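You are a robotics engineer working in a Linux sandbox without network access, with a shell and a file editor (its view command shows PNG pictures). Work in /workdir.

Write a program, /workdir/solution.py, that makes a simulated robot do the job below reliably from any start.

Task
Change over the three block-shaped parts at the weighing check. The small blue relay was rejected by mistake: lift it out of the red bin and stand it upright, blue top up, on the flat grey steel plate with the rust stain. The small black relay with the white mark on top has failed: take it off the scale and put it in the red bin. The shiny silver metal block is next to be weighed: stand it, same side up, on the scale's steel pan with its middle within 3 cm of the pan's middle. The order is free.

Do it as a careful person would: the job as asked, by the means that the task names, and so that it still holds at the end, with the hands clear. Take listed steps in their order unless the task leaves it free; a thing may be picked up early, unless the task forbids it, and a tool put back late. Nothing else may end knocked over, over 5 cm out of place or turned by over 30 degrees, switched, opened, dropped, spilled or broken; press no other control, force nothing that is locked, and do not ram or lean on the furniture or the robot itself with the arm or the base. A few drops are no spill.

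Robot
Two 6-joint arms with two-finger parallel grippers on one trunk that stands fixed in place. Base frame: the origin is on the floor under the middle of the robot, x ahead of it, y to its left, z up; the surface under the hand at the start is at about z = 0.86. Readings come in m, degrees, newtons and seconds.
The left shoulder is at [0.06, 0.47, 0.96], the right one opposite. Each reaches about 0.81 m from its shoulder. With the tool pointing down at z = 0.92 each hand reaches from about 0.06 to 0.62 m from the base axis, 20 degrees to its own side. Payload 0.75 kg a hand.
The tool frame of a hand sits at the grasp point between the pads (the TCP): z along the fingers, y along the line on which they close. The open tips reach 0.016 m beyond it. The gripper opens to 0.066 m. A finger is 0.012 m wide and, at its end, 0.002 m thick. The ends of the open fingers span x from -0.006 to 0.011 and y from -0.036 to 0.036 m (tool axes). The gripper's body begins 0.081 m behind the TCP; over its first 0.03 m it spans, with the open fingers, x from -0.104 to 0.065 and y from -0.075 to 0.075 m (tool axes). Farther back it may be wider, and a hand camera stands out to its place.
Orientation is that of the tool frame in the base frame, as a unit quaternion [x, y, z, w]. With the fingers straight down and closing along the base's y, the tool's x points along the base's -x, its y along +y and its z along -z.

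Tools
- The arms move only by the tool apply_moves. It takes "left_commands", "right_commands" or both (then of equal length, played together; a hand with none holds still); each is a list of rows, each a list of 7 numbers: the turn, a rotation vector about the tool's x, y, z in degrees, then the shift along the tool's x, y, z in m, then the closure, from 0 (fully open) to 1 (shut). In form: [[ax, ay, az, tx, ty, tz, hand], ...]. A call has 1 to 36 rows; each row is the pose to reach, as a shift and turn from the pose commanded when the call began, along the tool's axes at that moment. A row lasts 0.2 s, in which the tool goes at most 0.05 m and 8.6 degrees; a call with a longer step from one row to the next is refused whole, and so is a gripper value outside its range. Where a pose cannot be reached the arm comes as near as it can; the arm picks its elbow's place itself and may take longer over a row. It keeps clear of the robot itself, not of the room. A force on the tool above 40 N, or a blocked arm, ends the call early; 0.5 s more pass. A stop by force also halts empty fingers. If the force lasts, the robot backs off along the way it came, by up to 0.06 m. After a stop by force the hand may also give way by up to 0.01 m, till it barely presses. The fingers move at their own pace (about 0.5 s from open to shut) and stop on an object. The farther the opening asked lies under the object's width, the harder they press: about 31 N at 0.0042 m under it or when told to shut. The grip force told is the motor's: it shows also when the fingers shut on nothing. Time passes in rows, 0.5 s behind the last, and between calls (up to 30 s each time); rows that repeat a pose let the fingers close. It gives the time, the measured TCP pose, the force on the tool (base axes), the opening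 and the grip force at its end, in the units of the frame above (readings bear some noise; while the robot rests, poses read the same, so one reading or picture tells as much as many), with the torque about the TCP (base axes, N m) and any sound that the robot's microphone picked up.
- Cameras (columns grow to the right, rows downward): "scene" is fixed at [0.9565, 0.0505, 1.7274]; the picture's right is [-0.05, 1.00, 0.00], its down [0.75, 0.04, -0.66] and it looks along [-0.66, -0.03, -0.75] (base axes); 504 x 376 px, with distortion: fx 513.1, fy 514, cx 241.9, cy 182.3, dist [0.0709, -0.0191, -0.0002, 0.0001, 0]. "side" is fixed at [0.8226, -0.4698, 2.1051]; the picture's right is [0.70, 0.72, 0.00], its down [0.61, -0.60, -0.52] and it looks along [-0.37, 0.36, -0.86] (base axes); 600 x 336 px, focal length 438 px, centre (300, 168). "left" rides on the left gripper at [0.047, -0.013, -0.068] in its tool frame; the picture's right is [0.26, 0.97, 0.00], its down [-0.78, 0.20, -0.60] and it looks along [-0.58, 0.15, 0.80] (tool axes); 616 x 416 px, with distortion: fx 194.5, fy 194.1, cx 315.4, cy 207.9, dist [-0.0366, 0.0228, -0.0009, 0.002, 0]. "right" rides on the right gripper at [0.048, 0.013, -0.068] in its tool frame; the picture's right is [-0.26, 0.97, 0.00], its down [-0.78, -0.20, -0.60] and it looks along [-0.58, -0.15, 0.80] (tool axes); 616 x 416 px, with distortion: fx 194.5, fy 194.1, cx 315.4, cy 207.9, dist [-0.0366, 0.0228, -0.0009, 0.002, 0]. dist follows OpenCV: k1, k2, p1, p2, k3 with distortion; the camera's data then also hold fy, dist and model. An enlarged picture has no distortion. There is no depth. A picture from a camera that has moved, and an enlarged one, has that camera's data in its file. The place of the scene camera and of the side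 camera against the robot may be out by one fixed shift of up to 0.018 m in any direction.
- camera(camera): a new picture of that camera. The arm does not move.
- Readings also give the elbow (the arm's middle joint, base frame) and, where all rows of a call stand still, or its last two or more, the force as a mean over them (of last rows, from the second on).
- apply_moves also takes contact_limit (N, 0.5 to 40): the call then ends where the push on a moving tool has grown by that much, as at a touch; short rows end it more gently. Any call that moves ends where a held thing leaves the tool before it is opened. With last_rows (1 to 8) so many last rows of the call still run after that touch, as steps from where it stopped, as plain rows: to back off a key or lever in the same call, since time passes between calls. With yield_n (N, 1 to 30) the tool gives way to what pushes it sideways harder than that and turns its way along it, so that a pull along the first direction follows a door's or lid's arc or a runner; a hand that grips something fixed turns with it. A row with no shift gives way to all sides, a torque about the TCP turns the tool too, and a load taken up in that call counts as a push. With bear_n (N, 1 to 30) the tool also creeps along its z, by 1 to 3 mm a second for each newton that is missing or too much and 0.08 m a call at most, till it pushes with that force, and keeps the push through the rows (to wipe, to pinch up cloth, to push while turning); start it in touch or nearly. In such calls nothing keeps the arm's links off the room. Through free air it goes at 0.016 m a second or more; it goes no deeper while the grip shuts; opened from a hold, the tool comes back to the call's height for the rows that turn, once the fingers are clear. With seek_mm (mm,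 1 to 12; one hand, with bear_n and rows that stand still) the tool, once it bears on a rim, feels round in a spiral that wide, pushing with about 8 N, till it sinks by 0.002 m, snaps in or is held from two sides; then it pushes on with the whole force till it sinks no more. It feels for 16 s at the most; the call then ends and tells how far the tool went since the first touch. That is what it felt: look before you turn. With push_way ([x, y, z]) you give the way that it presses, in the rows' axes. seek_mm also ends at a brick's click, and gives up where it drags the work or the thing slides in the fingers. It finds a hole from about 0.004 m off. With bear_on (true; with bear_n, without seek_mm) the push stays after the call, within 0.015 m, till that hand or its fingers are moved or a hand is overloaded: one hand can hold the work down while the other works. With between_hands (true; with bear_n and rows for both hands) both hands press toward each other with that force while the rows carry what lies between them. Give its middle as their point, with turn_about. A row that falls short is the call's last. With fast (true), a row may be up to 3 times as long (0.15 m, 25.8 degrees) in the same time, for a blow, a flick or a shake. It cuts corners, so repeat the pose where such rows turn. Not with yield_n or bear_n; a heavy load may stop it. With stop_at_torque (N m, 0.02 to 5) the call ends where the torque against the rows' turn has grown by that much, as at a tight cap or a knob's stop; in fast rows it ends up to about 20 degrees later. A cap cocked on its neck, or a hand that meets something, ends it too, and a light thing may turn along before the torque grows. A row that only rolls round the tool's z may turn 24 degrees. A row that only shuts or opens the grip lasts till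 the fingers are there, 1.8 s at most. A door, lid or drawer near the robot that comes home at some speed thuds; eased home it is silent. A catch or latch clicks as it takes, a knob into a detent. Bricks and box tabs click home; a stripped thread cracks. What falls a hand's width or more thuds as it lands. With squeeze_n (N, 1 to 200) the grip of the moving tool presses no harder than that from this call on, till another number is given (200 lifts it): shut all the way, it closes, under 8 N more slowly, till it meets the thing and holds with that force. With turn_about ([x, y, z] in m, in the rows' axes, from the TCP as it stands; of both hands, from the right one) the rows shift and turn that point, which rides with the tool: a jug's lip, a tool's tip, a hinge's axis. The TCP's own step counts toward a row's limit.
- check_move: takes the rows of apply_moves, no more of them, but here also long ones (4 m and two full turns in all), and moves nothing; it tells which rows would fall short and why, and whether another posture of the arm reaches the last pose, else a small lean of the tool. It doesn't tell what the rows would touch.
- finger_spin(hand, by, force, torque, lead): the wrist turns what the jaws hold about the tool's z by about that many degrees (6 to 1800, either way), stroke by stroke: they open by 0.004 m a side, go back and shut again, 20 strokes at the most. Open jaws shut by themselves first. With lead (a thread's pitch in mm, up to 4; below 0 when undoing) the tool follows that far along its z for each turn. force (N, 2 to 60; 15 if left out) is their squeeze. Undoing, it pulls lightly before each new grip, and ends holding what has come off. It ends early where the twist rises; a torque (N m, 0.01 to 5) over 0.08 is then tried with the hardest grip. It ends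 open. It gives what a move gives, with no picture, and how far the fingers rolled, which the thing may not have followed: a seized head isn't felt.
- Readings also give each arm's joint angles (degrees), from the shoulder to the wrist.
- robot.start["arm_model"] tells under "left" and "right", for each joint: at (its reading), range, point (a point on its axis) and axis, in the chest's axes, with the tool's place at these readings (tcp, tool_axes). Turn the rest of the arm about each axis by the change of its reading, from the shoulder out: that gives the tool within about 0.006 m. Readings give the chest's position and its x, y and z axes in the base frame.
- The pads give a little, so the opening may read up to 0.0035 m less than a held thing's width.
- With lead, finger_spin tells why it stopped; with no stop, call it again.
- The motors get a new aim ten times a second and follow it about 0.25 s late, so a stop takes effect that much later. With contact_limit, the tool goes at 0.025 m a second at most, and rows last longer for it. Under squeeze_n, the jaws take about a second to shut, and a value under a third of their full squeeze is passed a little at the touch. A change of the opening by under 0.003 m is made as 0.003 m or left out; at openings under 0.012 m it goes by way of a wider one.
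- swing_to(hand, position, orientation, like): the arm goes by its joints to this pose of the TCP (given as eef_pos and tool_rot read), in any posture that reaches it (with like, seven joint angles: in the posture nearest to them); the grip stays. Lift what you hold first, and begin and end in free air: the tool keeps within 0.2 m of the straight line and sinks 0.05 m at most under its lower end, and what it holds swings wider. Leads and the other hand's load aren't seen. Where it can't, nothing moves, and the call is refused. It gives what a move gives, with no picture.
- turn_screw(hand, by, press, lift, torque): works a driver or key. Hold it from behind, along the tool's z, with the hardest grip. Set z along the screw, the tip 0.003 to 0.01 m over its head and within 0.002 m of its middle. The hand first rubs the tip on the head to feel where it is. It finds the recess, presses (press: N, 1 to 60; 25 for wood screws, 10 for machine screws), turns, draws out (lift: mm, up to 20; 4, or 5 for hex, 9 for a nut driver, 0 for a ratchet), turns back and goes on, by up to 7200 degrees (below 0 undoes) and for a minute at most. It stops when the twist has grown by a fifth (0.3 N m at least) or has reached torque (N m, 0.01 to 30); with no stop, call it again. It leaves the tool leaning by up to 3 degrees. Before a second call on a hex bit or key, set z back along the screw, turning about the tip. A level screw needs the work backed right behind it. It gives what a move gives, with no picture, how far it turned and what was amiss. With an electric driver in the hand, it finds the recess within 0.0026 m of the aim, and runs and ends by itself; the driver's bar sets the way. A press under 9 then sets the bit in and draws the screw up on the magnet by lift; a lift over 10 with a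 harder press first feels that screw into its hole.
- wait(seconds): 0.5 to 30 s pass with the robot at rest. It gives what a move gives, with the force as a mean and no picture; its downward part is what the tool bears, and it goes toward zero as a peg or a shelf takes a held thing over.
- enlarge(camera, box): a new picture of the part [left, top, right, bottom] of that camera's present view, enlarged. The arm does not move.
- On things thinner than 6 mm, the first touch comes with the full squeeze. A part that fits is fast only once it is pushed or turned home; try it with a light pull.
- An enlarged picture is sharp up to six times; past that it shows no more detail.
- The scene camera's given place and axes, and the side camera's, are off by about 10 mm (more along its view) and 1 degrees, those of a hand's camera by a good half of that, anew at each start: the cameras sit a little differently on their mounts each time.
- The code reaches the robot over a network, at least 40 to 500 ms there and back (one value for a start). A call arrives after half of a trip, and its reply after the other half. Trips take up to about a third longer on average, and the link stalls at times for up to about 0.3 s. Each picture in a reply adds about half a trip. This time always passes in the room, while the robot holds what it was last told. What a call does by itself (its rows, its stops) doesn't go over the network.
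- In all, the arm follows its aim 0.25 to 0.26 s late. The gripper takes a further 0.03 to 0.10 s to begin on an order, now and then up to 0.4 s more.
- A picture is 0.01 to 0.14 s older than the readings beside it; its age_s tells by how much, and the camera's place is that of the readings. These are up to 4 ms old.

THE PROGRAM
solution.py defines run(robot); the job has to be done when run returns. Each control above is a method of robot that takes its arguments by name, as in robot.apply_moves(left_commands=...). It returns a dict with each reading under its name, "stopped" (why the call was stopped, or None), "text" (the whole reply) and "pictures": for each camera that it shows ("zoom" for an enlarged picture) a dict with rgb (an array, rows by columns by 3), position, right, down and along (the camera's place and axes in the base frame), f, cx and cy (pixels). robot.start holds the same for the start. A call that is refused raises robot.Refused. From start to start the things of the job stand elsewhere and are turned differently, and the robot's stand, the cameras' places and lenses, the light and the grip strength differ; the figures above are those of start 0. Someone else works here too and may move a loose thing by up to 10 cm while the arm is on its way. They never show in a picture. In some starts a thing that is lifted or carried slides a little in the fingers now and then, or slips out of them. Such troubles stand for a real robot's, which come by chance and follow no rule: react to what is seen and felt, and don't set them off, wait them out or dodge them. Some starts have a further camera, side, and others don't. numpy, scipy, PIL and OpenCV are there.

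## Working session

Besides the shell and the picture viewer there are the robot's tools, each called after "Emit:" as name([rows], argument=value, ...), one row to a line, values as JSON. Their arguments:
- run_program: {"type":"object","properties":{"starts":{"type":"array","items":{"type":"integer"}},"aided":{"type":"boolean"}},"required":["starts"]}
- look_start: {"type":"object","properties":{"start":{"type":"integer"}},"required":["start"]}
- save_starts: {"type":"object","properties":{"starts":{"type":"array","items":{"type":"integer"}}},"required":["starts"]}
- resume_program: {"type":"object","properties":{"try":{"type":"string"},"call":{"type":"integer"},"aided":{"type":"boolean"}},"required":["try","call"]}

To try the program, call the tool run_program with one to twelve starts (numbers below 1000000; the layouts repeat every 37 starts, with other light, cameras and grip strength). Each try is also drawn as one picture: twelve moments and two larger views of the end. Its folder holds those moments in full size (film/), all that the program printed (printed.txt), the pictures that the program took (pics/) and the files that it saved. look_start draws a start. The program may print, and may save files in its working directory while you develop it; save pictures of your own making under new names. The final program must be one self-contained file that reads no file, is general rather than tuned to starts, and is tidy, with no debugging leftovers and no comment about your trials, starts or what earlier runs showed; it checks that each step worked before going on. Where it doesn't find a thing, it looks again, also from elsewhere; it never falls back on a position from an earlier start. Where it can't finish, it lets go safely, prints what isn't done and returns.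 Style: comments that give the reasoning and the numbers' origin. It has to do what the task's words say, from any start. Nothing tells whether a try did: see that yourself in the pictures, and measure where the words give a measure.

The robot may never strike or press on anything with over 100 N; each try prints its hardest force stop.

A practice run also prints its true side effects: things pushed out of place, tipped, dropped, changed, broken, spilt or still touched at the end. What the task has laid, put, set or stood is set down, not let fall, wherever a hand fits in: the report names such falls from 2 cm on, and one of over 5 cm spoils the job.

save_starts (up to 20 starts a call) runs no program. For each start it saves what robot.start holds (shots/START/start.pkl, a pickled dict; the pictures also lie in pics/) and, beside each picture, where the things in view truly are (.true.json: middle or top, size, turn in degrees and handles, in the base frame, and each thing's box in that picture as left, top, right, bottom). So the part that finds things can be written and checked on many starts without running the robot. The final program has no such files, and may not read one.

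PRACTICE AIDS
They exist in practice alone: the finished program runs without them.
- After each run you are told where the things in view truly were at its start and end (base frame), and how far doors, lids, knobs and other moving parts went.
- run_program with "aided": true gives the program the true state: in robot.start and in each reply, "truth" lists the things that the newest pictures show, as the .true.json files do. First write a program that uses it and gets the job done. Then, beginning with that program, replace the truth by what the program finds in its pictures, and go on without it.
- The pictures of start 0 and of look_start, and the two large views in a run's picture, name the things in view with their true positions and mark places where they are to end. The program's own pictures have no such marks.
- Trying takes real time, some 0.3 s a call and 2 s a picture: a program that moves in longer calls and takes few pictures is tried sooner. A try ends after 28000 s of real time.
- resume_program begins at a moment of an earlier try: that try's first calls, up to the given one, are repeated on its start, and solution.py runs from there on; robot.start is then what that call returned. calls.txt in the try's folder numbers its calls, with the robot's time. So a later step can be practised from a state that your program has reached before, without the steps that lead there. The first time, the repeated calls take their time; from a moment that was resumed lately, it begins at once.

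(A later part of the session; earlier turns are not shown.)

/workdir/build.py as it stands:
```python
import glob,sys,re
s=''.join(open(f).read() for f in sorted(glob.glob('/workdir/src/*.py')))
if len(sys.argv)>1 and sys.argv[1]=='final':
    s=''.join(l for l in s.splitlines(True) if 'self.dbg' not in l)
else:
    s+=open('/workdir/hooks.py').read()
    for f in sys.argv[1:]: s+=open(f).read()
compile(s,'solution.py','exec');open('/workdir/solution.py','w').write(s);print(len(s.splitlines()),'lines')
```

```bash
cd /workdir && cat src/e_*.py
```

```text
# ------------------------------------------------------------------------------------ moving

class Mishap(Exception):
    """A step did not work out.  The job goes on from whatever the state then is."""


def seen_slide(view, shape, pose, down):
    """How far a held part has slid that way from its pose in the camera's frame; 0 if it is not seen."""
    # The fingers reach 35 mm down a part, and a fit finds its way from 4 mm off.
    spread = np.diag([0.003] * 3 + [2 * DEG] * 3) ** 2
    fits = [Fit(view, shape, pose @ frame(slide * down), spread, []) for slide in np.arange(0, 0.035, 0.008)]
    best = max(fits, key=lambda fit: fit.match)
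    middle = frame(shape.size[2] / 2 * UP)
    return offset(pose @ middle, best.pose @ middle)[:3] @ down if best.match > 0.6 else 0.0


class Arm:
    """One arm, steered by where its tool truly is.

    Each joint lags behind its command: by one amount while it turns forward, and by less while
    it turns back.  In between, friction holds it.  Both amounts are learnt from move to move, and
    every command is aimed beyond its target by the one that applies.
    """

    USUAL_LAG = np.array([0.15, 0.2, 0.2, 0.2, 0.3, 0.15]) * DEG   # going forward, as measured
    PLAY = np.array([0.3, 1.8, 1.0, 0.25, 0.55, 0.3]) * DEG        # between the two, as measured
    # More lag than this means that something is in the way, and pushing harder would be wrong.
    LEAST_LAG = np.array([-1.2, -4.5, -3.0, -1.5, -1.5, -1.5]) * DEG
    MOST_LAG = np.array([1.2, 1.5, 2.0, 1.5, 2.0, 1.5]) * DEG

    def __init__(self, robot, world, side):
        self.robot, self.world, self.side, self.link = robot, world, side, world.links[side]
        self.command = self.reading = tool_reading(robot.start, side)
        self.forward_lag = self.USUAL_LAG
        self.opening = robot.start[side + "_width"]
        self.closure = float(np.clip(1 - self.opening / FULL_OPENING, 0, 1))
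        self.part = self.grip = None        # what it holds, and the tool's pose in that part's frame
        self.last_move, self.upward_force = np.zeros(3), 0.0
        self.mount_known = False

    @property
    def tool(self):
        return self.world.true_tool(self.side, self.reading)

    @property
    def lag(self):
        return wrap(self.link.angles(self.command) - self.link.angles(self.reading))

    def _play(self, aims, **options):
        """Runs through these commanded poses; tells why it was stopped, if it was."""
        steps = [offset(self.command, aim) for aim in aims]
        rows = [[*(step[3:] / DEG).tolist(), *step[:3].tolist(), self.closure] for step in steps]
        try:
            reply = self.robot.apply_moves(**{self.side + "_commands": rows}, **options)
        except self.robot.Refused as refusal:
            raise Mishap(f"a move of the {self.side} arm was refused: {refusal}") from refusal
        lag, before, self.reading = self.lag, self.reading, tool_reading(reply, self.side)
        self.opening, stopped = reply[self.side + "_width"], reply["stopped"]
        self.upward_force = reply[self.side + "_wrist_force"][2]
        # A call that ends early, or feels its way, leaves the command where the arm has got to.
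        if stopped or options:
            self.command = self.reading
        elif "out of reach" in reply["text"]:
            self.command, stopped = self.link.shifted(self.reading, lag), "out of reach"
        else:
            self.command = aims[-1]
        way, self.last_move = offset(before, self.reading), (self.reading - before)[:3, 3]
        self.world.arm_moved(self.side, np.linalg.norm(way[:3]) + 0.15 * np.linalg.norm(way[3:]))
        return stopped

    def _steer(self, tools):
        """One call through these true poses; tells why it was stopped, if it was."""
        start = self.link.angles(self.reading)
        angles, lag, heading, aims = start, self.lag, np.zeros(6), [self.command]
        for tool in tools:
            reading = self.world.reading_for(self.side, tool)
            # A turn of under 0.15 degrees is worth no change of direction.
            turn = wrap(self.link.angles(reading) - angles)
            turn *= np.abs(turn) > 0.15 * DEG
            angles, heading = angles + turn, np.where(turn != 0, np.sign(turn), heading)
            lag = np.select([turn > 0, turn < 0], [self.forward_lag, self.forward_lag - self.PLAY], lag)
            aim = self.link.shifted(reading, np.clip(lag, self.LEAST_LAG, self.MOST_LAG))
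            # No step may be longer than a row allows: 0.05 m and 8.6 degrees.
            last, step = aims[-1], offset(aims[-1], aim)
            count = int(max(np.linalg.norm(step[:3]) / 0.045, np.linalg.norm(step[3:]) / (8 * DEG))) + 1
            aims += [last @ frame(step[:3] * k / count, step[3:] * k / count) for k in range(1, count + 1)]
        stopped = self._play(aims[1:])
        if not stopped:
            # A joint that has kept turning shows one of its two lags; any other lies between them.
            moving = heading * wrap(self.link.angles(self.reading) - start) > 0.3 * DEG
            between = np.clip(self.forward_lag, self.lag, self.lag + self.PLAY)
            self.forward_lag = np.where(moving, self.lag + self.PLAY * (heading < 0), between)
        return stopped

    def has_lost_part(self):
        return self.part is not None and self.opening < grip_width(self.part.shape, self.grip) - 0.008

    def load_pose(self):
        """Where the held part is, or was when it slipped out: the arm runs on by some 25 mm."""
        overrun = unit(self.last_move) * min(np.linalg.norm(self.last_move), 0.025) * self.has_lost_part()
        return frame(-overrun) @ self.tool @ np.linalg.inv(self.grip)

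    def _bears(self, tool):
        """Whether hand or load bears on something before it is down at the pose."""
        # In free air the joints' friction reads as 12 N upward at most, and 10 N with a load.
        return self.upward_force > (13 if self.part else 16) and tool[2, 3] < self.tool[2, 3] < TRAVEL

    def _check_load(self):
        if self.has_lost_part():
            raise Mishap(f"the {self.part.name} has slipped out")

    def _snag(self, what):
        self.world.snags[self.side].append(self.tool)
        # A blocked robot may trim its command untold, so any lag beyond the usual is written off.
        self.forward_lag = self.USUAL_LAG
        self.command = self.link.shifted(self.reading, np.clip(self.lag, self.LEAST_LAG, self.MOST_LAG))
        raise Mishap(f"the {self.side} arm {what}")

    def follow(self, tools, stride):
        """Goes through the poses, taking the lag anew after every stride of them."""
        for first in range(0, len(tools), stride):
            stretch = tools[first:first + stride]
            stopped = self._steer(stretch)
            self._check_load()
            if not self.part and self._bears(stretch[-1]):
                self._snag("has met something")
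            # A part that is slipping out may stop one more call as it leaves the fingertips.
            if stopped and (self.part or "left the tool" not in stopped):
                self._snag(f"was stopped: {stopped}")

    def settle(self, tool, tolerance):
        """Corrects until the TCP, and the hand 0.08 m behind it, are that near the pose.

        Up and down it allows more: the shoulder has the most play.
        """
        tool = within_reach(self.link, tool)
        for _ in range(6):
            shift, turn = (tool - self.tool)[:3, 3] * (1, 1, 0.7), offset(self.tool, tool)[3:]
            error = max(np.linalg.norm(shift), 0.08 * np.linalg.norm(turn))
            if error < tolerance or self.part and self._bears(tool):
                return
            self.follow([tool], 1)
        # Friction accounts for 10 mm at most.
        if error > tolerance + 0.01:
            self._snag("does not get to its aim")

    def go(self, tool, tolerance, step, stride):
        # A load that has slid down in the fingers lands early.
        if not (self.part and self._bears(tool)):
            self.follow(line(self.link, self.tool, tool, step), stride)
            self.settle(tool, tolerance)

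    def creep(self, tool, tolerance):
        """A careful move among things: 0.05 m a second, corrected every 30 mm."""
        self.go(tool, tolerance, 0.01, 3)

    def rise(self, height):
        """Straight up to a height; nothing on the bench overhangs, so that is always free."""
        if self.tool[2, 3] < height - 0.005:
            self.follow(line(self.link, self.tool, lifted(self.tool, height - self.tool[2, 3]), 0.015), 3)

    def travel(self, tool):
        """Over the top of everything to above the pose."""
        self.rise(TRAVEL)
        above = lifted(tool, max(TRAVEL - tool[2, 3], 0))
        self.go(above, 0.008, 0.035, 10)

    def set_fingers(self, opening):
        self.closure = float(1 - opening / FULL_OPENING)
        self._play([self.command] * 2)

    def touch_down(self, tool):
        """Lowers the held part until it bears on something; the pose is where that should happen.

        A part that has slid in the fingers touches early, so the last 15 mm are felt.  The force
        reading is mostly friction, and the robot's own light push does the feeling.  In 15 rows it
        creeps farther than friction can hold back: no headway then means contact.
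        """
        self.creep(lifted(tool, 0.015), 0.003)
        self.dbg=[]
        for _ in range(5):
            before, down = self.tool[2, 3], -self.reading[2, :3]
            stopped = self._play([self.command] * 15, bear_n=4, push_way=down.tolist())
            self.dbg.append((0,before-self.tool[2,3]))
            if stopped or before - self.tool[2, 3] < 0.001:
                break
        self._check_load()
        # The fingers reach 35 mm down a part, so it cannot have slid farther than that.
        if self.tool[2, 3] - tool[2, 3] > 0.035:
            self._snag(f"has met something under the {self.part.name}")

    def body(self):
        """What the arm hides from a fixed camera, as points with a radius; the links are 0.08 m thick."""
        shoulder, _, elbow, wrist, _, _ = self.link.joints(self.tool)[1]
        return [(along_edges([(shoulder, elbow), (elbow, wrist)], 0.02)[0], 0.045),
                (carry(self.tool, hand_points(self.opening)[0]), 0.015)]

    def look(self):
        """A view from the hand's camera, with fingers and load masked out.

        If the load has slid down in the fingers, the grip is corrected and must be planned for anew.
        """
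        if not self.mount_known and not self.part:
            # This part of the picture holds both open fingertips.
            zoom = self.robot.enlarge(camera=self.side, box=[200, 100, 430, 255])["pictures"]["zoom"]
            self.mount_known = self.world.find_mount(self.side, zoom, self.opening)
        view = View(self.side, self.robot.camera(camera=self.side)["pictures"][self.side])
        tool = self.world.tool_in_camera(self.side)
        view.mask_out(carry(tool, finger_faces(self.opening)))
        if self.part:
            load = tool @ np.linalg.inv(self.grip)
            slide = seen_slide(view, self.part.shape, load, -self.load_pose()[2, :3])
            if slide > 0.01:                # the grip itself is known to some 5 mm only
                self.grip = np.linalg.inv(lifted(self.load_pose(), -slide)) @ self.tool
                raise Mishap(f"the {self.part.name} has slid down by {1000 * slide:.0f} mm")
            view.mask_out(carry(load, self.part.shape.faces))
        return view
```

```bash
cd /workdir && python3 build.py final && grep -c dbg solution.py; wc -l solution.py; python3 -m pyflakes solution.py 2>&1 | head; awk 'length>120' solution.py | wc -l; diff solution.py final_v1.py; ls runs | sed 's/.*start//' | sort -n | uniq | tr '\n' ' '
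```

```text
1825 lines
0
1825 solution.py
python3.13: No module named pyflakes
0
683d682
<         # Things are sought in this order; bin and scale show each camera where it is.
883,886c882
<         # Until bin and scale have shown the cameras where they are, these disagree by some 30 mm.
<         large = thing in (self.bin, self.scale)
<         doubt = self.LOOSE * ((5, 5, 1) if large else 1)
<         trials = [[first] + [self._sight(view, thing, first.shape, first.base, first.place, doubt)
---
>         trials = [[first] + [self._sight(view, thing, first.shape, first.base, first.place, self.LOOSE)
891,899c887,889
<         # A fit to one long edge may slide along it, so the fullest view leads and the rest follow.
<         if large:
<             best.sort(key=lambda sighting: -sighting.evidence)
<         self.accept(thing, best[0], afresh=True)
<         for sighting in best[1:]:
<             if large:
<                 self.refresh(thing, sighting.view)
<             elif sighting.good:
<                 self.accept(thing, sighting, afresh=False)
---
>         for sighting in best:
>             if sighting.good:
>                 self.accept(thing, sighting, afresh=sighting is best[0])
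1568,1570c1558,1564
<         for view, thing in itertools.product(fixed, (world.bin, world.scale)):
<             if thing.known:
<                 world.refresh(thing, view)
---
>         # Bin and scale come first: they show each camera where it is.
>         for view in fixed:
>             for thing in (world.bin, world.scale):
>                 if thing.known:
>                     world.refresh(thing, view)
>                 else:
>                     world.locate(thing, [view], *WHOLE_BENCH)
0 1 2 3 4 9 11 12 15 17 19 20 21 22 23 24 25 26 27 28 29 30 31 32 33 34 35 36 38 39 40 41 42 43 44 45 46 47 48 50 52 57 58 61 64 65 66 67 68 69 71 73 74 75 76 77 78 80 82 84 85 87 88 90 92 93 110 111 113 114 115 116 118 120 121 123 222 223 224 225 226 227 228 229 230 231 232 233 234 235 236 237 238 239 259 260 261 262 263 264 265 266 267 268 269 270 271 272 273 274 275 276 277 278 370 372 374 376 379 381 384 387 408 411 415 446 451 
```

```bash
sleep 575; wc -l /tmp/t41_*.txt; grep -h -E 'WRONG|--' /tmp/t41_*.txt
```

```text
   48 /tmp/t41_0.txt
   48 /tmp/t41_1.txt
   96 total
```

```bash
sleep 480; wc -l /tmp/t41*_*.txt; grep -h -E 'WRONG|--' /tmp/t41*_*.txt; for c in 4 7 10 13 16 19; do awk -v c=$c '{print $c}' /tmp/t41_[01].txt | sort -n | tail -3 | tr '\n' ' '; echo; done
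```

```text
   81 /tmp/t41_0.txt
   81 /tmp/t41_1.txt
    6 /tmp/t41n_0.txt
    8 /tmp/t41n_1.txt
  176 total
023_43 1 bin  6 0.91/-0.15 scale  3 1.09/ plate  7 0.82/ blue  6 0.28/ black  4 0.27/ block -- -9.00/-0.08 t8
12 14 16 
15 15 16 
16 17 20 
11 14 16 
14 15 16 
13 14 14 
```

Emit:
run_program(starts=[68,501,502,503,504,505])

```text
start 68: the program ran to its end; ended at 271 s after 153 calls; force stops 0; side effects: none; picture: runs/049_start68/film.png
truly, at the start (base frame, m): skirted relay middle [0.45, 0.15, 0.887], turned -90.0 degrees; bare steel backing plate middle [0.287, 0.3, 0.865], turned -108.0 degrees; skirted relay middle [0.383, -0.232, 0.933], turned 110.0 degrees; red reject bin middle [0.49, 0.15, 0.922], turned -90.0 degrees; billet alloy block middle [0.263, 0.128, 0.883], turned -156.0 degrees; parts scale pan top [0.445, -0.16, 0.91], turned -180.0 degrees; scale tare key middle [0.265, -0.27, 0.894], slid to -0.0 (shut 0.0, open 0.002); scale power key middle [0.265, -0.22, 0.894], slid to -0.0 (shut 0.0, open 0.002); parts scale middle [0.41, -0.16, 0.885], turned -180.0 degrees
truly, at the end (base frame, m): skirted relay middle [0.288, 0.3, 0.893], turned -119.0 degrees; bare steel backing plate middle [0.287, 0.3, 0.865], turned -108.0 degrees; skirted relay middle [0.46, 0.145, 0.887], turned -180.0 degrees; red reject bin middle [0.49, 0.15, 0.922], turned -90.0 degrees; billet alloy block middle [0.45, -0.162, 0.933], turned 167.0 degrees; parts scale pan top [0.445, -0.16, 0.91], turned -180.0 degrees; scale power key middle [0.265, -0.22, 0.894], slid to -0.0 (shut 0.0, open 0.002); scale tare key middle [0.265, -0.27, 0.894], slid to -0.0 (shut 0.0, open 0.002); parts scale middle [0.41, -0.16,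 0.885], turned -180.0 degrees
truly, parts that move: scale tare key slides from 0 (shut) to 2 (open) mm: -0 at the start, -0 to -0 on the way, -0 at the end; scale power key slides from 0 (shut) to 2 (open) mm: -0 at the start, -0 to -0 on the way, -0 at the end; degreaser spray bottle trigger turns from 0 (shut) to 20 (open) degrees: -0 at the start, -0 to -0 on the way, -0 at the end

start 501: the program ran to its end; ended at 205 s after 145 calls; force stops 0; side effects: none; picture: runs/049_start501/film.png
truly, at the start (base frame, m): skirted relay middle [0.5, 0.15, 0.887], turned -90.0 degrees; bare steel backing plate middle [0.327, 0.273, 0.865], turned 64.0 degrees; skirted relay middle [0.377, -0.142, 0.933], turned -13.0 degrees; red reject bin middle [0.54, 0.15, 0.922], turned -90.0 degrees; billet alloy block middle [0.333, 0.037, 0.883], turned -17.0 degrees; parts scale pan top [0.495, -0.16, 0.91], turned -180.0 degrees; scale tare key middle [0.315, -0.27, 0.894], slid to -0.0 (shut 0.0, open 0.002); scale power key middle [0.315, -0.22, 0.894], slid to -0.0 (shut 0.0, open 0.002); parts scale middle [0.46, -0.16, 0.885], turned -180.0 degrees
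truly, at the end (base frame, m): skirted relay middle [0.328, 0.272, 0.893], turned -120.0 degrees; bare steel backing plate middle [0.327, 0.273, 0.865], turned 64.0 degrees; skirted relay middle [0.512, 0.146, 0.887], turned -89.0 degrees; red reject bin middle [0.54, 0.15, 0.922], turned -90.0 degrees; billet alloy block middle [0.496, -0.164, 0.933], turned -43.0 degrees; parts scale pan top [0.495, -0.16, 0.91], turned 180.0 degrees; scale power key middle [0.315, -0.22, 0.894], slid to -0.0 (shut 0.0, open 0.002); scale tare key middle [0.315, -0.27, 0.894], slid to -0.0 (shut 0.0, open 0.002); parts scale middle [0.46, -0.16, 0.885], turned 180.0 degrees
truly, parts that move: scale tare key slides from 0 (shut) to 2 (open) mm: -0 at the start, -0 to -0 on the way, -0 at the end; scale power key slides from 0 (shut) to 2 (open) mm: -0 at the start, -0 to -0 on the way, -0 at the end; degreaser spray bottle trigger turns from 0 (shut) to 20 (open) degrees: -0 at the start, -0 to -0 on the way, -0 at the end

start 502: the program ran to its end; ended at 266 s after 162 calls; force stops 0; side effects: none; picture: runs/049_start502/film.png
truly, at the start (base frame, m): skirted relay middle [0.5, 0.15, 0.887], turned -90.0 degrees; bare steel backing plate middle [0.337, 0.341, 0.865], turned 103.0 degrees; skirted relay middle [0.454, -0.235, 0.933], turned -47.0 degrees; red reject bin middle [0.54, 0.15, 0.922], turned -90.0 degrees; billet alloy block middle [0.361, 0.088, 0.883], turned -21.0 degrees; parts scale pan top [0.495, -0.16, 0.91], turned -180.0 degrees; scale tare key middle [0.315, -0.27, 0.894], slid to -0.0 (shut 0.0, open 0.002); scale power key middle [0.315, -0.22, 0.894], slid to -0.0 (shut 0.0, open 0.002); parts scale middle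 [0.46, -0.16, 0.885], turned -180.0 degrees
truly, at the end (base frame, m): skirted relay middle [0.339, 0.343, 0.893], turned -104.0 degrees; bare steel backing plate middle [0.337, 0.341, 0.865], turned 103.0 degrees; skirted relay middle [0.512, 0.16, 0.887], turned 0.0 degrees; red reject bin middle [0.54, 0.15, 0.922], turned -90.0 degrees; billet alloy block middle [0.498, -0.159, 0.933], turned -43.0 degrees; parts scale pan top [0.495, -0.16, 0.91], turned -180.0 degrees; scale power key middle [0.315, -0.22, 0.894], slid to -0.0 (shut 0.0, open 0.002); scale tare key middle [0.315, -0.27, 0.894], slid to -0.0 (shut 0.0, open 0.002); parts scale middle [0.46, -0.16, 0.885], turned -180.0 degrees
truly, parts that move: scale tare key slides from 0 (shut) to 2 (open) mm: -0 at the start, -0 to -0 on the way, -0 at the end; scale power key slides from 0 (shut) to 2 (open) mm: -0 at the start, -0 to -0 on the way, -0 at the end; degreaser spray bottle trigger turns from 0 (shut) to 20 (open) degrees: -0 at the start, -0 to -0 on the way, -0 at the end
Planning anew: the black relay is not where it was.

start 503: the program ran to its end; ended at 213 s after 147 calls; force stops 0; side effects: none; picture: runs/049_start503/film.png
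truly, at the start (base frame, m): skirted relay middle [0.45, 0.1, 0.887], turned -90.0 degrees; bare steel backing plate middle [0.297, 0.325, 0.865], turned -27.0 degrees; skirted relay middle [0.357, -0.223, 0.933], turned -117.0 degrees; red reject bin middle [0.49, 0.1, 0.922], turned -90.0 degrees; billet alloy block middle [0.259, 0.052, 0.883], turned 139.0 degrees; parts scale pan top [0.445, -0.21, 0.91], turned 180.0 degrees; scale power key middle [0.265, -0.27, 0.894], slid to -0.0 (shut 0.0, open 0.002); parts scale middle [0.41, -0.21, 0.885], turned 180.0 degrees; scale tare key middle [0.265, -0.32, 0.894], slid to -0.0 (shut 0.0, open 0.002)
truly, at the end (base frame, m): skirted relay middle [0.295, 0.32, 0.893], turned -105.0 degrees; bare steel backing plate middle [0.297, 0.325, 0.865], turned -27.0 degrees; skirted relay middle [0.46, 0.093, 0.887], turned -91.0 degrees; red reject bin middle [0.49, 0.1, 0.922], turned -90.0 degrees; billet alloy block middle [0.447, -0.21, 0.933], turned 106.0 degrees; parts scale pan top [0.445, -0.21, 0.91], turned 180.0 degrees; scale power key middle [0.265, -0.27, 0.894], slid to -0.0 (shut 0.0, open 0.002); parts scale middle [0.41, -0.21, 0.885], turned 180.0 degrees; scale tare key middle [0.265, -0.32, 0.894], slid to -0.0 (shut 0.0, open 0.002); wire brush middle [0.3, 0.6, 0.88], turned -90.0 degrees
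truly, parts that move: scale power key slides from 0 (shut) to 2 (open) mm: -0 at the start, -0 to -0 on the way, -0 at the end; scale tare key slides from 0 (shut) to 2 (open) mm: -0 at the start, -0 to -0 on the way, -0 at the end; degreaser spray bottle trigger turns from 0 (shut) to 20 (open) degrees: -0 at the start, -0 to -0 on the way, -0 at the end

start 504: the program ran to its end; ended at 342 s after 216 calls; force stops 0; side effects: none; picture: runs/049_start504/film.png
truly, at the start (base frame, m): skirted relay middle [0.45, 0.15, 0.887], turned -90.0 degrees; bare steel backing plate middle [0.294, 0.326, 0.865], turned -77.0 degrees; skirted relay middle [0.406, -0.064, 0.933], turned 33.0 degrees; red reject bin middle [0.49, 0.15, 0.922], turned -90.0 degrees; billet alloy block middle [0.278, 0.06, 0.883], turned -34.0 degrees; parts scale pan top [0.445, -0.16, 0.91], turned -180.0 degrees; scale tare key middle [0.265, -0.27, 0.894], slid to -0.0 (shut 0.0, open 0.002); scale power key middle [0.265, -0.22, 0.894], slid to -0.0 (shut 0.0, open 0.002); parts scale middle [0.41, -0.16, 0.885], turned -180.0 degrees
truly, at the end (base frame, m): skirted relay middle [0.292, 0.325, 0.893], turned -105.0 degrees; bare steel backing plate middle [0.294, 0.326, 0.865], turned -77.0 degrees; skirted relay middle [0.464, 0.14, 0.887], turned -179.0 degrees; red reject bin middle [0.49, 0.15, 0.922], turned -90.0 degrees; billet alloy block middle [0.443, -0.16, 0.933], turned -57.0 degrees; parts scale pan top [0.445, -0.16, 0.91], turned 180.0 degrees; scale power key middle [0.265, -0.22, 0.894], slid to -0.0 (shut 0.0, open 0.002); parts scale middle [0.41, -0.16, 0.885], turned 180.0 degrees; scale tare key middle [0.265, -0.27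, 0.894], slid to -0.0 (shut 0.0, open 0.002); intake tube middle [0.716, -0.281, 0.911], turned -90.0 degrees
truly, parts that move: scale tare key slides from 0 (shut) to 2 (open) mm: -0 at the start, -0 to -0 on the way, -0 at the end; scale power key slides from 0 (shut) to 2 (open) mm: -0 at the start, -0 to -0 on the way, -0 at the end; degreaser spray bottle trigger turns from 0 (shut) to 20 (open) degrees: -0 at the start, -0 to -0 on the way, -0 at the end
Planning anew: the black relay is not as planned for.
Planning anew: the black relay is not where it was.

start 505: the program ran to its end; ended at 330 s after 189 calls; force stops 0; side effects: none; picture: runs/049_start505/film.png
truly, at the start (base frame, m): skirted relay middle [0.45, 0.15, 0.887], turned -90.0 degrees; bare steel backing plate middle [0.278, 0.296, 0.865], turned 83.0 degrees; skirted relay middle [0.35, -0.281, 0.933], turned -47.0 degrees; red reject bin middle [0.49, 0.15, 0.922], turned -90.0 degrees; billet alloy block middle [0.333, 0.109, 0.883], turned -168.0 degrees; parts scale pan top [0.445, -0.16, 0.91], turned 180.0 degrees; scale power key middle [0.265, -0.22, 0.894], slid to -0.0 (shut 0.0, open 0.002); parts scale middle [0.41, -0.16, 0.885], turned 180.0 degrees; scale tare key middle [0.265, -0.27, 0.894], slid to -0.0 (shut 0.0, open 0.002)
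truly, at the end (base frame, m): skirted relay middle [0.278, 0.299, 0.893], turned -91.0 degrees; bare steel backing plate middle [0.278, 0.296, 0.865], turned 83.0 degrees; skirted relay middle [0.461, 0.126, 0.887], turned -91.0 degrees; red reject bin middle [0.49, 0.15, 0.922], turned -90.0 degrees; billet alloy block middle [0.446, -0.16, 0.933], turned 121.0 degrees; parts scale pan top [0.445, -0.16, 0.91], turned 180.0 degrees; scale power key middle [0.265, -0.22, 0.894], slid to -0.0 (shut 0.0, open 0.002); scale tare key middle [0.265, -0.27, 0.894], slid to -0.0 (shut 0.0, open 0.002); parts scale middle [0.41, -0.16, 0.885], turned 180.0 degrees
truly, parts that move: scale power key slides from 0 (shut) to 2 (open) mm: -0 at the start, -0 to -0 on the way, -0 at the end; scale tare key slides from 0 (shut) to 2 (open) mm: -0 at the start, -0 to -0 on the way, -0 at the end; degreaser spray bottle trigger turns from 0 (shut) to 20 (open) degrees: -0 at the start, -0 to -0 on the way, -0 at the end
Planning anew: the black relay is not where it was.
```

View /workdir/runs/049_start504/film.png

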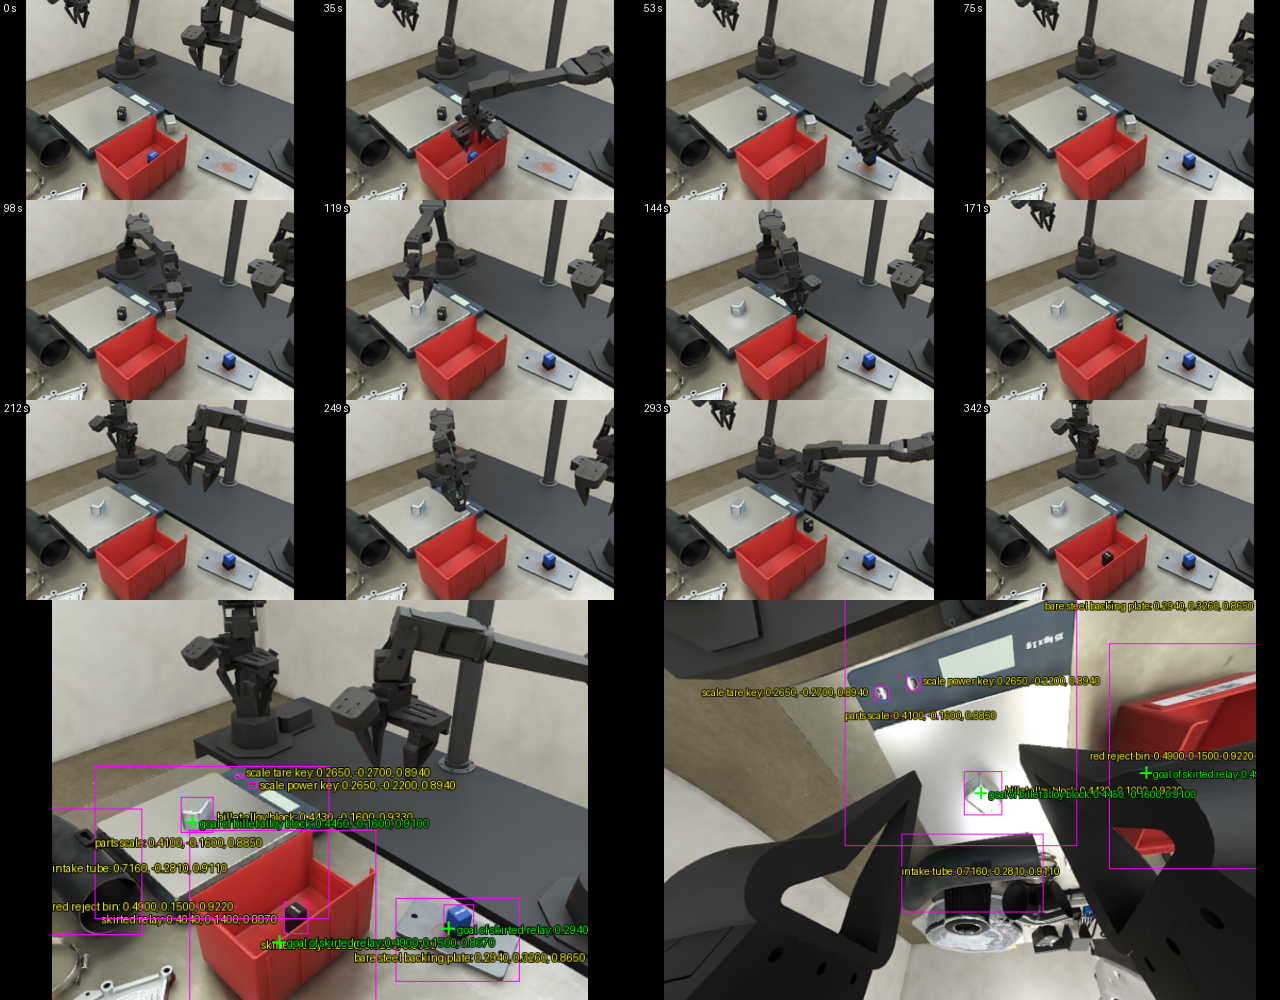

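Emit:
run_program(starts=[606,617,628,639,650,661,672,683,694,705,716,727])

```text
start 606: the program ran to its end; ended at 280 s after 174 calls; force stops 0; side effects: none; picture: runs/050_start606/film.png
truly, at the start (base frame, m): skirted relay middle [0.45, 0.2, 0.887], turned -90.0 degrees; bare steel backing plate middle [0.297, 0.349, 0.865], turned 96.0 degrees; skirted relay middle [0.331, -0.189, 0.933], turned -72.0 degrees; red reject bin middle [0.49, 0.2, 0.922], turned -90.0 degrees; billet alloy block middle [0.312, 0.132, 0.883], turned 70.0 degrees; parts scale pan top [0.445, -0.11, 0.91], turned -180.0 degrees; scale tare key middle [0.265, -0.22, 0.894], slid to -0.0 (shut 0.0, open 0.002); scale power key middle [0.265, -0.17, 0.894], slid to -0.0 (shut 0.0, open 0.002)
truly, at the end (base frame, m): skirted relay middle [0.299, 0.348, 0.893], turned -89.0 degrees; bare steel backing plate middle [0.297, 0.349, 0.865], turned 96.0 degrees; skirted relay middle [0.462, 0.176, 0.887], turned -89.0 degrees; red reject bin middle [0.49, 0.2, 0.922], turned -90.0 degrees; billet alloy block middle [0.45, -0.115, 0.933], turned 18.0 degrees; parts scale pan top [0.445, -0.11, 0.91], turned 180.0 degrees; scale power key middle [0.265, -0.17, 0.894], slid to -0.0 (shut 0.0, open 0.002); scale tare key middle [0.265, -0.22, 0.894], slid to -0.0 (shut 0.0, open 0.002); parts scale middle [0.41, -0.11, 0.885], turned 180.0 degrees; intake tube middle [0.716, -0.231, 0.911], turned -90.0 degrees
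truly, parts that move: scale tare key slides from 0 (shut) to 2 (open) mm: -0 at the start, -0 to -0 on the way, -0 at the end; scale power key slides from 0 (shut) to 2 (open) mm: -0 at the start, -0 to -0 on the way, -0 at the end
Planning anew: the black relay is not as planned for.

start 617: the program ran to its end; ended at 275 s after 169 calls; force stops 0; side effects: none; picture: runs/050_start617/film.png
truly, at the start (base frame, m): skirted relay middle [0.45, 0.2, 0.887], turned -90.0 degrees; bare steel backing plate middle [0.327, 0.342, 0.865], turned 177.0 degrees; skirted relay middle [0.365, -0.039, 0.933], turned -104.0 degrees; red reject bin middle [0.49, 0.2, 0.922], turned -90.0 degrees; billet alloy block middle [0.271, 0.097, 0.883], turned 66.0 degrees; parts scale pan top [0.445, -0.11, 0.91], turned -180.0 degrees; scale tare key middle [0.265, -0.22, 0.894], slid to -0.0 (shut 0.0, open 0.002); scale power key middle [0.265, -0.17, 0.894], slid to -0.0 (shut 0.0, open 0.002)
truly, at the end (base frame, m): skirted relay middle [0.328, 0.343, 0.893], turned -103.0 degrees; bare steel backing plate middle [0.327, 0.342, 0.865], turned 177.0 degrees; skirted relay middle [0.466, 0.181, 0.887], turned -179.0 degrees; red reject bin middle [0.49, 0.2, 0.922], turned -90.0 degrees; billet alloy block middle [0.446, -0.112, 0.933], turned 18.0 degrees; parts scale pan top [0.445, -0.11, 0.91], turned 180.0 degrees; scale power key middle [0.265, -0.17, 0.894], slid to -0.0 (shut 0.0, open 0.002); scale tare key middle [0.265, -0.22, 0.894], slid to -0.0 (shut 0.0, open 0.002); parts scale middle [0.41, -0.11, 0.885], turned 180.0 degrees; intake tube middle [0.716, -0.231, 0.911], turned -90.0 degrees
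truly, parts that move: scale tare key slides from 0 (shut) to 2 (open) mm: -0 at the start, -0 to -0 on the way, -0 at the end; scale power key slides from 0 (shut) to 2 (open) mm: -0 at the start, -0 to -0 on the way, -0 at the end

start 628: the program ran to its end; ended at 329 s after 188 calls; force stops 0; side effects: none; picture: runs/050_start628/film.png
truly, at the start (base frame, m): skirted relay middle [0.5, 0.2, 0.887], turned -90.0 degrees; bare steel backing plate middle [0.422, 0.386, 0.865], turned -114.0 degrees; skirted relay middle [0.459, -0.09, 0.933], turned -83.0 degrees; red reject bin middle [0.54, 0.2, 0.922], turned -90.0 degrees; billet alloy block middle [0.332, 0.2, 0.883], turned -88.0 degrees; parts scale pan top [0.495, -0.11, 0.91], turned -180.0 degrees; scale tare key middle [0.315, -0.22, 0.894], slid to -0.0 (shut 0.0, open 0.002); scale power key middle [0.315, -0.17, 0.894], slid to -0.0 (shut 0.0, open 0.002)
truly, at the end (base frame, m): skirted relay middle [0.424, 0.391, 0.893], turned -89.0 degrees; bare steel backing plate middle [0.422, 0.386, 0.865], turned -114.0 degrees; skirted relay middle [0.511, 0.19, 0.887], turned 1.0 degrees; red reject bin middle [0.54, 0.2, 0.922], turned -90.0 degrees; billet alloy block middle [0.494, -0.103, 0.933], turned 151.0 degrees; parts scale pan top [0.495, -0.11, 0.91], turned 180.0 degrees; scale power key middle [0.315, -0.17, 0.894], slid to -0.0 (shut 0.0, open 0.002); scale tare key middle [0.315, -0.22, 0.894], slid to -0.0 (shut 0.0, open 0.002); parts scale middle [0.46, -0.11, 0.885], turned 180.0 degrees
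truly, parts that move: scale tare key slides from 0 (shut) to 2 (open) mm: -0 at the start, -0 to -0 on the way, -0 at the end; scale power key slides from 0 (shut) to 2 (open) mm: -0 at the start, -0 to -0 on the way, -0 at the end; degreaser spray bottle trigger turns from 0 (shut) to 20 (open) degrees: -0 at the start, -0 to -0 on the way, -0 at the end
Planning anew: the black relay is not where it was.

start 639: the program ran to its end; ended at 286 s after 182 calls; force stops 0; side effects: none; picture: runs/050_start639/film.png
truly, at the start (base frame, m): skirted relay middle [0.45, 0.15, 0.887], turned -90.0 degrees; bare steel backing plate middle [0.325, 0.29, 0.865], turned 2.0 degrees; skirted relay middle [0.409, -0.169, 0.933], turned -37.0 degrees; red reject bin middle [0.49, 0.15, 0.922], turned -90.0 degrees; billet alloy block middle [0.264, 0.113, 0.883], turned -75.0 degrees; parts scale pan top [0.445, -0.16, 0.91], turned 180.0 degrees; scale power key middle [0.265, -0.22, 0.894], slid to -0.0 (shut 0.0, open 0.002); parts scale middle [0.41, -0.16, 0.885], turned 180.0 degrees; scale tare key middle [0.265, -0.27, 0.894], slid to -0.0 (shut 0.0, open 0.002)
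truly, at the end (base frame, m): skirted relay middle [0.326, 0.293, 0.893], turned -91.0 degrees; bare steel backing plate middle [0.325, 0.29, 0.865], turned 2.0 degrees; skirted relay middle [0.465, 0.131, 0.887], turned 179.0 degrees; red reject bin middle [0.49, 0.15, 0.922], turned -90.0 degrees; billet alloy block middle [0.447, -0.16, 0.933], turned -104.0 degrees; parts scale pan top [0.445, -0.16, 0.91], turned 180.0 degrees; scale power key middle [0.265, -0.22, 0.894], slid to -0.0 (shut 0.0, open 0.002); parts scale middle [0.41, -0.16, 0.885], turned 180.0 degrees; scale tare key middle [0.265, -0.27, 0.894], slid to -0.0 (shut 0.0, open 0.002); intake tube middle [0.716, -0.282, 0.911], turned -90.0 degrees
truly, parts that move: scale power key slides from 0 (shut) to 2 (open) mm: -0 at the start, -0 to -0 on the way, -0 at the end; scale tare key slides from 0 (shut) to 2 (open) mm: -0 at the start, -0 to -0 on the way, -0 at the end
Planning anew: the black relay is not as planned for.

start 650: the program ran to its end; ended at 235 s after 161 calls; force stops 0; side effects: none; picture: runs/050_start650/film.png
truly, at the start (base frame, m): skirted relay middle [0.5, 0.15, 0.887], turned -90.0 degrees; bare steel backing plate middle [0.337, 0.341, 0.865], turned 103.0 degrees; skirted relay middle [0.454, -0.235, 0.933], turned -47.0 degrees; red reject bin middle [0.54, 0.15, 0.922], turned -90.0 degrees; billet alloy block middle [0.361, 0.088, 0.883], turned -21.0 degrees; parts scale pan top [0.495, -0.16, 0.91], turned -180.0 degrees; scale tare key middle [0.315, -0.27, 0.894], slid to -0.0 (shut 0.0, open 0.002); scale power key middle [0.315, -0.22, 0.894], slid to -0.0 (shut 0.0, open 0.002); parts scale middle [0.46,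 -0.16, 0.885], turned -180.0 degrees
truly, at the end (base frame, m): skirted relay middle [0.341, 0.346, 0.893], turned -75.0 degrees; bare steel backing plate middle [0.337, 0.341, 0.865], turned 103.0 degrees; skirted relay middle [0.515, 0.144, 0.887], turned -180.0 degrees; red reject bin middle [0.54, 0.15, 0.922], turned -90.0 degrees; billet alloy block middle [0.495, -0.16, 0.933], turned -44.0 degrees; parts scale pan top [0.495, -0.16, 0.91], turned -180.0 degrees; scale power key middle [0.315, -0.22, 0.894], slid to -0.0 (shut 0.0, open 0.002); scale tare key middle [0.315, -0.27, 0.894], slid to -0.0 (shut 0.0, open 0.002); parts scale middle [0.46, -0.16, 0.885], turned -180.0 degrees
truly, parts that move: scale tare key slides from 0 (shut) to 2 (open) mm: -0 at the start, -0 to -0 on the way, -0 at the end; scale power key slides from 0 (shut) to 2 (open) mm: -0 at the start, -0 to -0 on the way, -0 at the end
Planning anew: the black relay is not as planned for.
Planning anew: the black relay is not as planned for.

start 661: the program ran to its end; ended at 259 s after 143 calls; force stops 0; side effects: none; picture: runs/050_start661/film.png
truly, at the start (base frame, m): skirted relay middle [0.5, 0.15, 0.887], turned -90.0 degrees; bare steel backing plate middle [0.373, 0.353, 0.865], turned 81.0 degrees; skirted relay middle [0.469, -0.21, 0.933], turned -106.0 degrees; red reject bin middle [0.54, 0.15, 0.922], turned -90.0 degrees; billet alloy block middle [0.321, 0.061, 0.883], turned 145.0 degrees; parts scale pan top [0.495, -0.16, 0.91], turned -180.0 degrees; scale tare key middle [0.315, -0.27, 0.894], slid to -0.0 (shut 0.0, open 0.002); scale power key middle [0.315, -0.22, 0.894], slid to -0.0 (shut 0.0, open 0.002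); parts scale middle [0.46, -0.16, 0.885], turned -180.0 degrees
truly, at the end (base frame, m): skirted relay middle [0.371, 0.349, 0.893], turned -107.0 degrees; bare steel backing plate middle [0.373, 0.353, 0.865], turned 81.0 degrees; skirted relay middle [0.511, 0.162, 0.887], turned -1.0 degrees; red reject bin middle [0.54, 0.15, 0.922], turned -90.0 degrees; billet alloy block middle [0.496, -0.16, 0.933], turned 119.0 degrees; parts scale pan top [0.495, -0.16, 0.91], turned -180.0 degrees; scale power key middle [0.315, -0.22, 0.894], slid to -0.0 (shut 0.0, open 0.002); scale tare key middle [0.315, -0.27, 0.894], slid to -0.0 (shut 0.0, open 0.002); parts scale middle [0.46, -0.16, 0.885], turned -180.0 degrees
truly, parts that move: scale tare key slides from 0 (shut) to 2 (open) mm: -0 at the start, -0 to -0 on the way, -0 at the end; scale power key slides from 0 (shut) to 2 (open) mm: -0 at the start, -0 to -0 on the way, -0 at the end; degreaser spray bottle trigger turns from 0 (shut) to 20 (open) degrees: -0 at the start, -0 to -0 on the way, -0 at the end

start 672: the program ran to its end; ended at 282 s after 181 calls; force stops 0; side effects: none; picture: runs/050_start672/film.png
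truly, at the start (base frame, m): skirted relay middle [0.45, 0.15, 0.887], turned -90.0 degrees; bare steel backing plate middle [0.302, 0.34, 0.865], turned -28.0 degrees; skirted relay middle [0.34, -0.21, 0.933], turned -171.0 degrees; red reject bin middle [0.49, 0.15, 0.922], turned -90.0 degrees; billet alloy block middle [0.248, 0.089, 0.883], turned 65.0 degrees; parts scale pan top [0.445, -0.16, 0.91], turned -180.0 degrees; scale tare key middle [0.265, -0.27, 0.894], slid to -0.0 (shut 0.0, open 0.002); scale power key middle [0.265, -0.22, 0.894], slid to -0.0 (shut 0.0, open 0.002); parts scale middle [0.41, -0.16, 0.885], turned -180.0 degrees
truly, at the end (base frame, m): skirted relay middle [0.303, 0.342, 0.893], turned -105.0 degrees; bare steel backing plate middle [0.302, 0.34, 0.865], turned -28.0 degrees; skirted relay middle [0.462, 0.137, 0.887], turned -91.0 degrees; red reject bin middle [0.49, 0.15, 0.922], turned -90.0 degrees; billet alloy block middle [0.447, -0.16, 0.933], turned -28.0 degrees; parts scale pan top [0.445, -0.16, 0.91], turned -180.0 degrees; scale power key middle [0.265, -0.22, 0.894], slid to -0.0 (shut 0.0, open 0.002); scale tare key middle [0.265, -0.27, 0.894], slid to -0.0 (shut 0.0, open 0.002); parts scale middle [0.41, -0.16, 0.885], turned -180.0 degrees
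truly, parts that move: scale tare key slides from 0 (shut) to 2 (open) mm: -0 at the start, -0 to -0 on the way, -0 at the end; scale power key slides from 0 (shut) to 2 (open) mm: -0 at the start, -0 to -0 on the way, -0 at the end; degreaser spray bottle trigger turns from 0 (shut) to 20 (open) degrees: -0 at the start, -0 to -0 on the way, -0 at the end
Planning anew: the silver block is not as planned for.

start 683: the program ran to its end; ended at 209 s after 148 calls; force stops 0; side effects: none; picture: runs/050_start683/film.png
truly, at the start (base frame, m): skirted relay middle [0.45, 0.2, 0.887], turned -90.0 degrees; bare steel backing plate middle [0.328, 0.38, 0.865], turned -91.0 degrees; skirted relay middle [0.432, -0.081, 0.933], turned -13.0 degrees; red reject bin middle [0.49, 0.2, 0.922], turned -90.0 degrees; billet alloy block middle [0.331, 0.088, 0.883], turned 9.0 degrees; parts scale pan top [0.445, -0.11, 0.91], turned -180.0 degrees; scale tare key middle [0.265, -0.22, 0.894], slid to -0.0 (shut 0.0, open 0.002); scale power key middle [0.265, -0.17, 0.894], slid to -0.0 (shut 0.0, open 0.002)
truly, at the end (base frame, m): skirted relay middle [0.328, 0.378, 0.893], turned -89.0 degrees; bare steel backing plate middle [0.328, 0.38, 0.865], turned -91.0 degrees; skirted relay middle [0.46, 0.177, 0.887], turned 0.0 degrees; red reject bin middle [0.49, 0.2, 0.922], turned -90.0 degrees; billet alloy block middle [0.447, -0.109, 0.933], turned -14.0 degrees; parts scale pan top [0.445, -0.11, 0.91], turned 180.0 degrees; scale power key middle [0.265, -0.17, 0.894], slid to -0.0 (shut 0.0, open 0.002); scale tare key middle [0.265, -0.22, 0.894], slid to -0.0 (shut 0.0, open 0.002); parts scale middle [0.41, -0.11,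 0.885], turned 180.0 degrees; intake tube middle [0.716, -0.231, 0.911], turned -90.0 degrees
truly, parts that move: scale tare key slides from 0 (shut) to 2 (open) mm: -0 at the start, -0 to -0 on the way, -0 at the end; scale power key slides from 0 (shut) to 2 (open) mm: -0 at the start, -0 to -0 on the way, -0 at the end

start 694: the program ran to its end; ended at 243 s after 153 calls; force stops 0; side effects: none; picture: runs/050_start694/film.png
truly, at the start (base frame, m): skirted relay middle [0.45, 0.1, 0.887], turned -90.0 degrees; bare steel backing plate middle [0.314, 0.281, 0.865], turned 97.0 degrees; skirted relay middle [0.38, -0.153, 0.933], turned -81.0 degrees; red reject bin middle [0.49, 0.1, 0.922], turned -90.0 degrees; billet alloy block middle [0.329, 0.018, 0.883], turned 7.0 degrees; parts scale pan top [0.445, -0.21, 0.91], turned -180.0 degrees; scale tare key middle [0.265, -0.32, 0.894], slid to -0.0 (shut 0.0, open 0.002); scale power key middle [0.265, -0.27, 0.894], slid to -0.0 (shut 0.0, open 0.002); parts scale middle [0.41, -0.21, 0.885], turned -180.0 degrees
truly, at the end (base frame, m): skirted relay middle [0.318, 0.279, 0.893], turned -120.0 degrees; bare steel backing plate middle [0.314, 0.281, 0.865], turned 97.0 degrees; skirted relay middle [0.463, 0.099, 0.887], turned 90.0 degrees; red reject bin middle [0.49, 0.1, 0.922], turned -90.0 degrees; billet alloy block middle [0.444, -0.208, 0.933], turned -15.0 degrees; parts scale pan top [0.445, -0.21, 0.91], turned -180.0 degrees; scale power key middle [0.265, -0.27, 0.894], slid to -0.0 (shut 0.0, open 0.002); parts scale middle [0.41, -0.21, 0.885], turned -180.0 degrees; scale tare key middle [0.265, -0.32, 0.894], slid to -0.0 (shut 0.0, open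 0.002); wire brush middle [0.3, 0.6, 0.88], turned -90.0 degrees
truly, parts that move: scale tare key slides from 0 (shut) to 2 (open) mm: -0 at the start, -0 to -0 on the way, -0 at the end; scale power key slides from 0 (shut) to 2 (open) mm: -0 at the start, -0 to -0 on the way, -0 at the end; degreaser spray bottle trigger turns from 0 (shut) to 20 (open) degrees: -0 at the start, -0 to -0 on the way, -0 at the end
Planning anew: the black relay is not as planned for.

start 705: the program ran to its end; ended at 294 s after 152 calls; force stops 0; side effects: none; picture: runs/050_start705/film.png
truly, at the start (base frame, m): skirted relay middle [0.45, 0.15, 0.887], turned -90.0 degrees; bare steel backing plate middle [0.305, 0.296, 0.865], turned -172.0 degrees; skirted relay middle [0.37, -0.115, 0.933], turned -20.0 degrees; red reject bin middle [0.49, 0.15, 0.922], turned -90.0 degrees; billet alloy block middle [0.291, 0.073, 0.883], turned -92.0 degrees; parts scale pan top [0.445, -0.16, 0.91], turned -180.0 degrees; scale tare key middle [0.265, -0.27, 0.894], slid to -0.0 (shut 0.0, open 0.002); scale power key middle [0.265, -0.22, 0.894], slid to -0.0 (shut 0.0, open 0.002); parts scale middle [0.41, -0.16, 0.885], turned -180.0 degrees
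truly, at the end (base frame, m): skirted relay middle [0.307, 0.294, 0.893], turned -106.0 degrees; bare steel backing plate middle [0.305, 0.296, 0.865], turned -172.0 degrees; skirted relay middle [0.459, 0.151, 0.887], turned 89.0 degrees; red reject bin middle [0.49, 0.15, 0.922], turned -90.0 degrees; billet alloy block middle [0.45, -0.159, 0.933], turned -119.0 degrees; parts scale pan top [0.445, -0.16, 0.91], turned 180.0 degrees; scale power key middle [0.265, -0.22, 0.894], slid to -0.0 (shut 0.0, open 0.002); parts scale middle [0.41, -0.16, 0.885], turned 180.0 degrees; scale tare key middle [0.265, -0.27, 0.894], slid to -0.0 (shut 0.0, open 0.002); intake tube middle [0.716, -0.281, 0.911], turned -90.0 degrees
truly, parts that move: scale tare key slides from 0 (shut) to 2 (open) mm: -0 at the start, -0 to -0 on the way, -0 at the end; scale power key slides from 0 (shut) to 2 (open) mm: -0 at the start, -0 to -0 on the way, -0 at the end; degreaser spray bottle trigger turns from 0 (shut) to 20 (open) degrees: -0 at the start, -0 to -0 on the way, -0 at the end

start 716: the program ran to its end; ended at 205 s after 149 calls; force stops 0; side effects: none; picture: runs/050_start716/film.png
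truly, at the start (base frame, m): skirted relay middle [0.45, 0.15, 0.887], turned -90.0 degrees; bare steel backing plate middle [0.276, 0.285, 0.865], turned 75.0 degrees; skirted relay middle [0.412, -0.117, 0.933], turned 109.0 degrees; red reject bin middle [0.49, 0.15, 0.922], turned -90.0 degrees; billet alloy block middle [0.275, 0.07, 0.883], turned -41.0 degrees; parts scale pan top [0.445, -0.16, 0.91], turned 180.0 degrees; scale power key middle [0.265, -0.22, 0.894], slid to -0.0 (shut 0.0, open 0.002); parts scale middle [0.41, -0.16, 0.885], turned 180.0 degrees; scale tare key middle [0.265, -0.27, 0.894], slid to -0.0 (shut 0.0, open 0.002)
truly, at the end (base frame, m): skirted relay middle [0.276, 0.284, 0.893], turned -90.0 degrees; bare steel backing plate middle [0.276, 0.285, 0.865], turned 75.0 degrees; skirted relay middle [0.458, 0.131, 0.887], turned 0.0 degrees; red reject bin middle [0.49, 0.15, 0.922], turned -90.0 degrees; billet alloy block middle [0.444, -0.159, 0.933], turned -72.0 degrees; parts scale pan top [0.445, -0.16, 0.91], turned 180.0 degrees; scale power key middle [0.265, -0.22, 0.894], slid to -0.0 (shut 0.0, open 0.002); parts scale middle [0.41, -0.16, 0.885], turned 180.0 degrees; scale tare key middle [0.265, -0.27, 0.894], slid to -0.0 (shut 0.0, open 0.002); intake tube middle [0.716, -0.282, 0.911], turned -90.0 degrees
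truly, parts that move: scale power key slides from 0 (shut) to 2 (open) mm: -0 at the start, -0 to -0 on the way, -0 at the end; scale tare key slides from 0 (shut) to 2 (open) mm: -0 at the start, -0 to -0 on the way, -0 at the end; degreaser spray bottle trigger turns from 0 (shut) to 20 (open) degrees: -0 at the start, -0 to -0 on the way, -0 at the end

start 727: the program ran to its end; ended at 257 s after 179 calls; force stops 0; side effects: none; picture: runs/050_start727/film.png
truly, at the start (base frame, m): skirted relay middle [0.45, 0.15, 0.887], turned -90.0 degrees; bare steel backing plate middle [0.278, 0.296, 0.865], turned 83.0 degrees; skirted relay middle [0.35, -0.281, 0.933], turned -47.0 degrees; red reject bin middle [0.49, 0.15, 0.922], turned -90.0 degrees; billet alloy block middle [0.333, 0.109, 0.883], turned -168.0 degrees; parts scale pan top [0.445, -0.16, 0.91], turned 180.0 degrees; scale power key middle [0.265, -0.22, 0.894], slid to -0.0 (shut 0.0, open 0.002); parts scale middle [0.41, -0.16, 0.885], turned 180.0 degrees; scale tare key middle [0.265, -0.27, 0.894], slid to -0.0 (shut 0.0, open 0.002)
truly, at the end (base frame, m): skirted relay middle [0.28, 0.296, 0.893], turned -92.0 degrees; bare steel backing plate middle [0.278, 0.296, 0.865], turned 83.0 degrees; skirted relay middle [0.462, 0.138, 0.887], turned 0.0 degrees; red reject bin middle [0.49, 0.15, 0.922], turned -90.0 degrees; billet alloy block middle [0.445, -0.159, 0.933], turned 121.0 degrees; parts scale pan top [0.445, -0.16, 0.91], turned 180.0 degrees; scale power key middle [0.265, -0.22, 0.894], slid to -0.0 (shut 0.0, open 0.002); scale tare key middle [0.265, -0.27, 0.894], slid to -0.0 (shut 0.0, open 0.002); parts scale middle [0.41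, -0.16, 0.885], turned 180.0 degrees
truly, parts that move: scale power key slides from 0 (shut) to 2 (open) mm: -0 at the start, -0 to -0 on the way, -0 at the end; scale tare key slides from 0 (shut) to 2 (open) mm: -0 at the start, -0 to -0 on the way, -0 at the end; degreaser spray bottle trigger turns from 0 (shut) to 20 (open) degrees: -0 at the start, -0 to -0 on the way, -0 at the end
```

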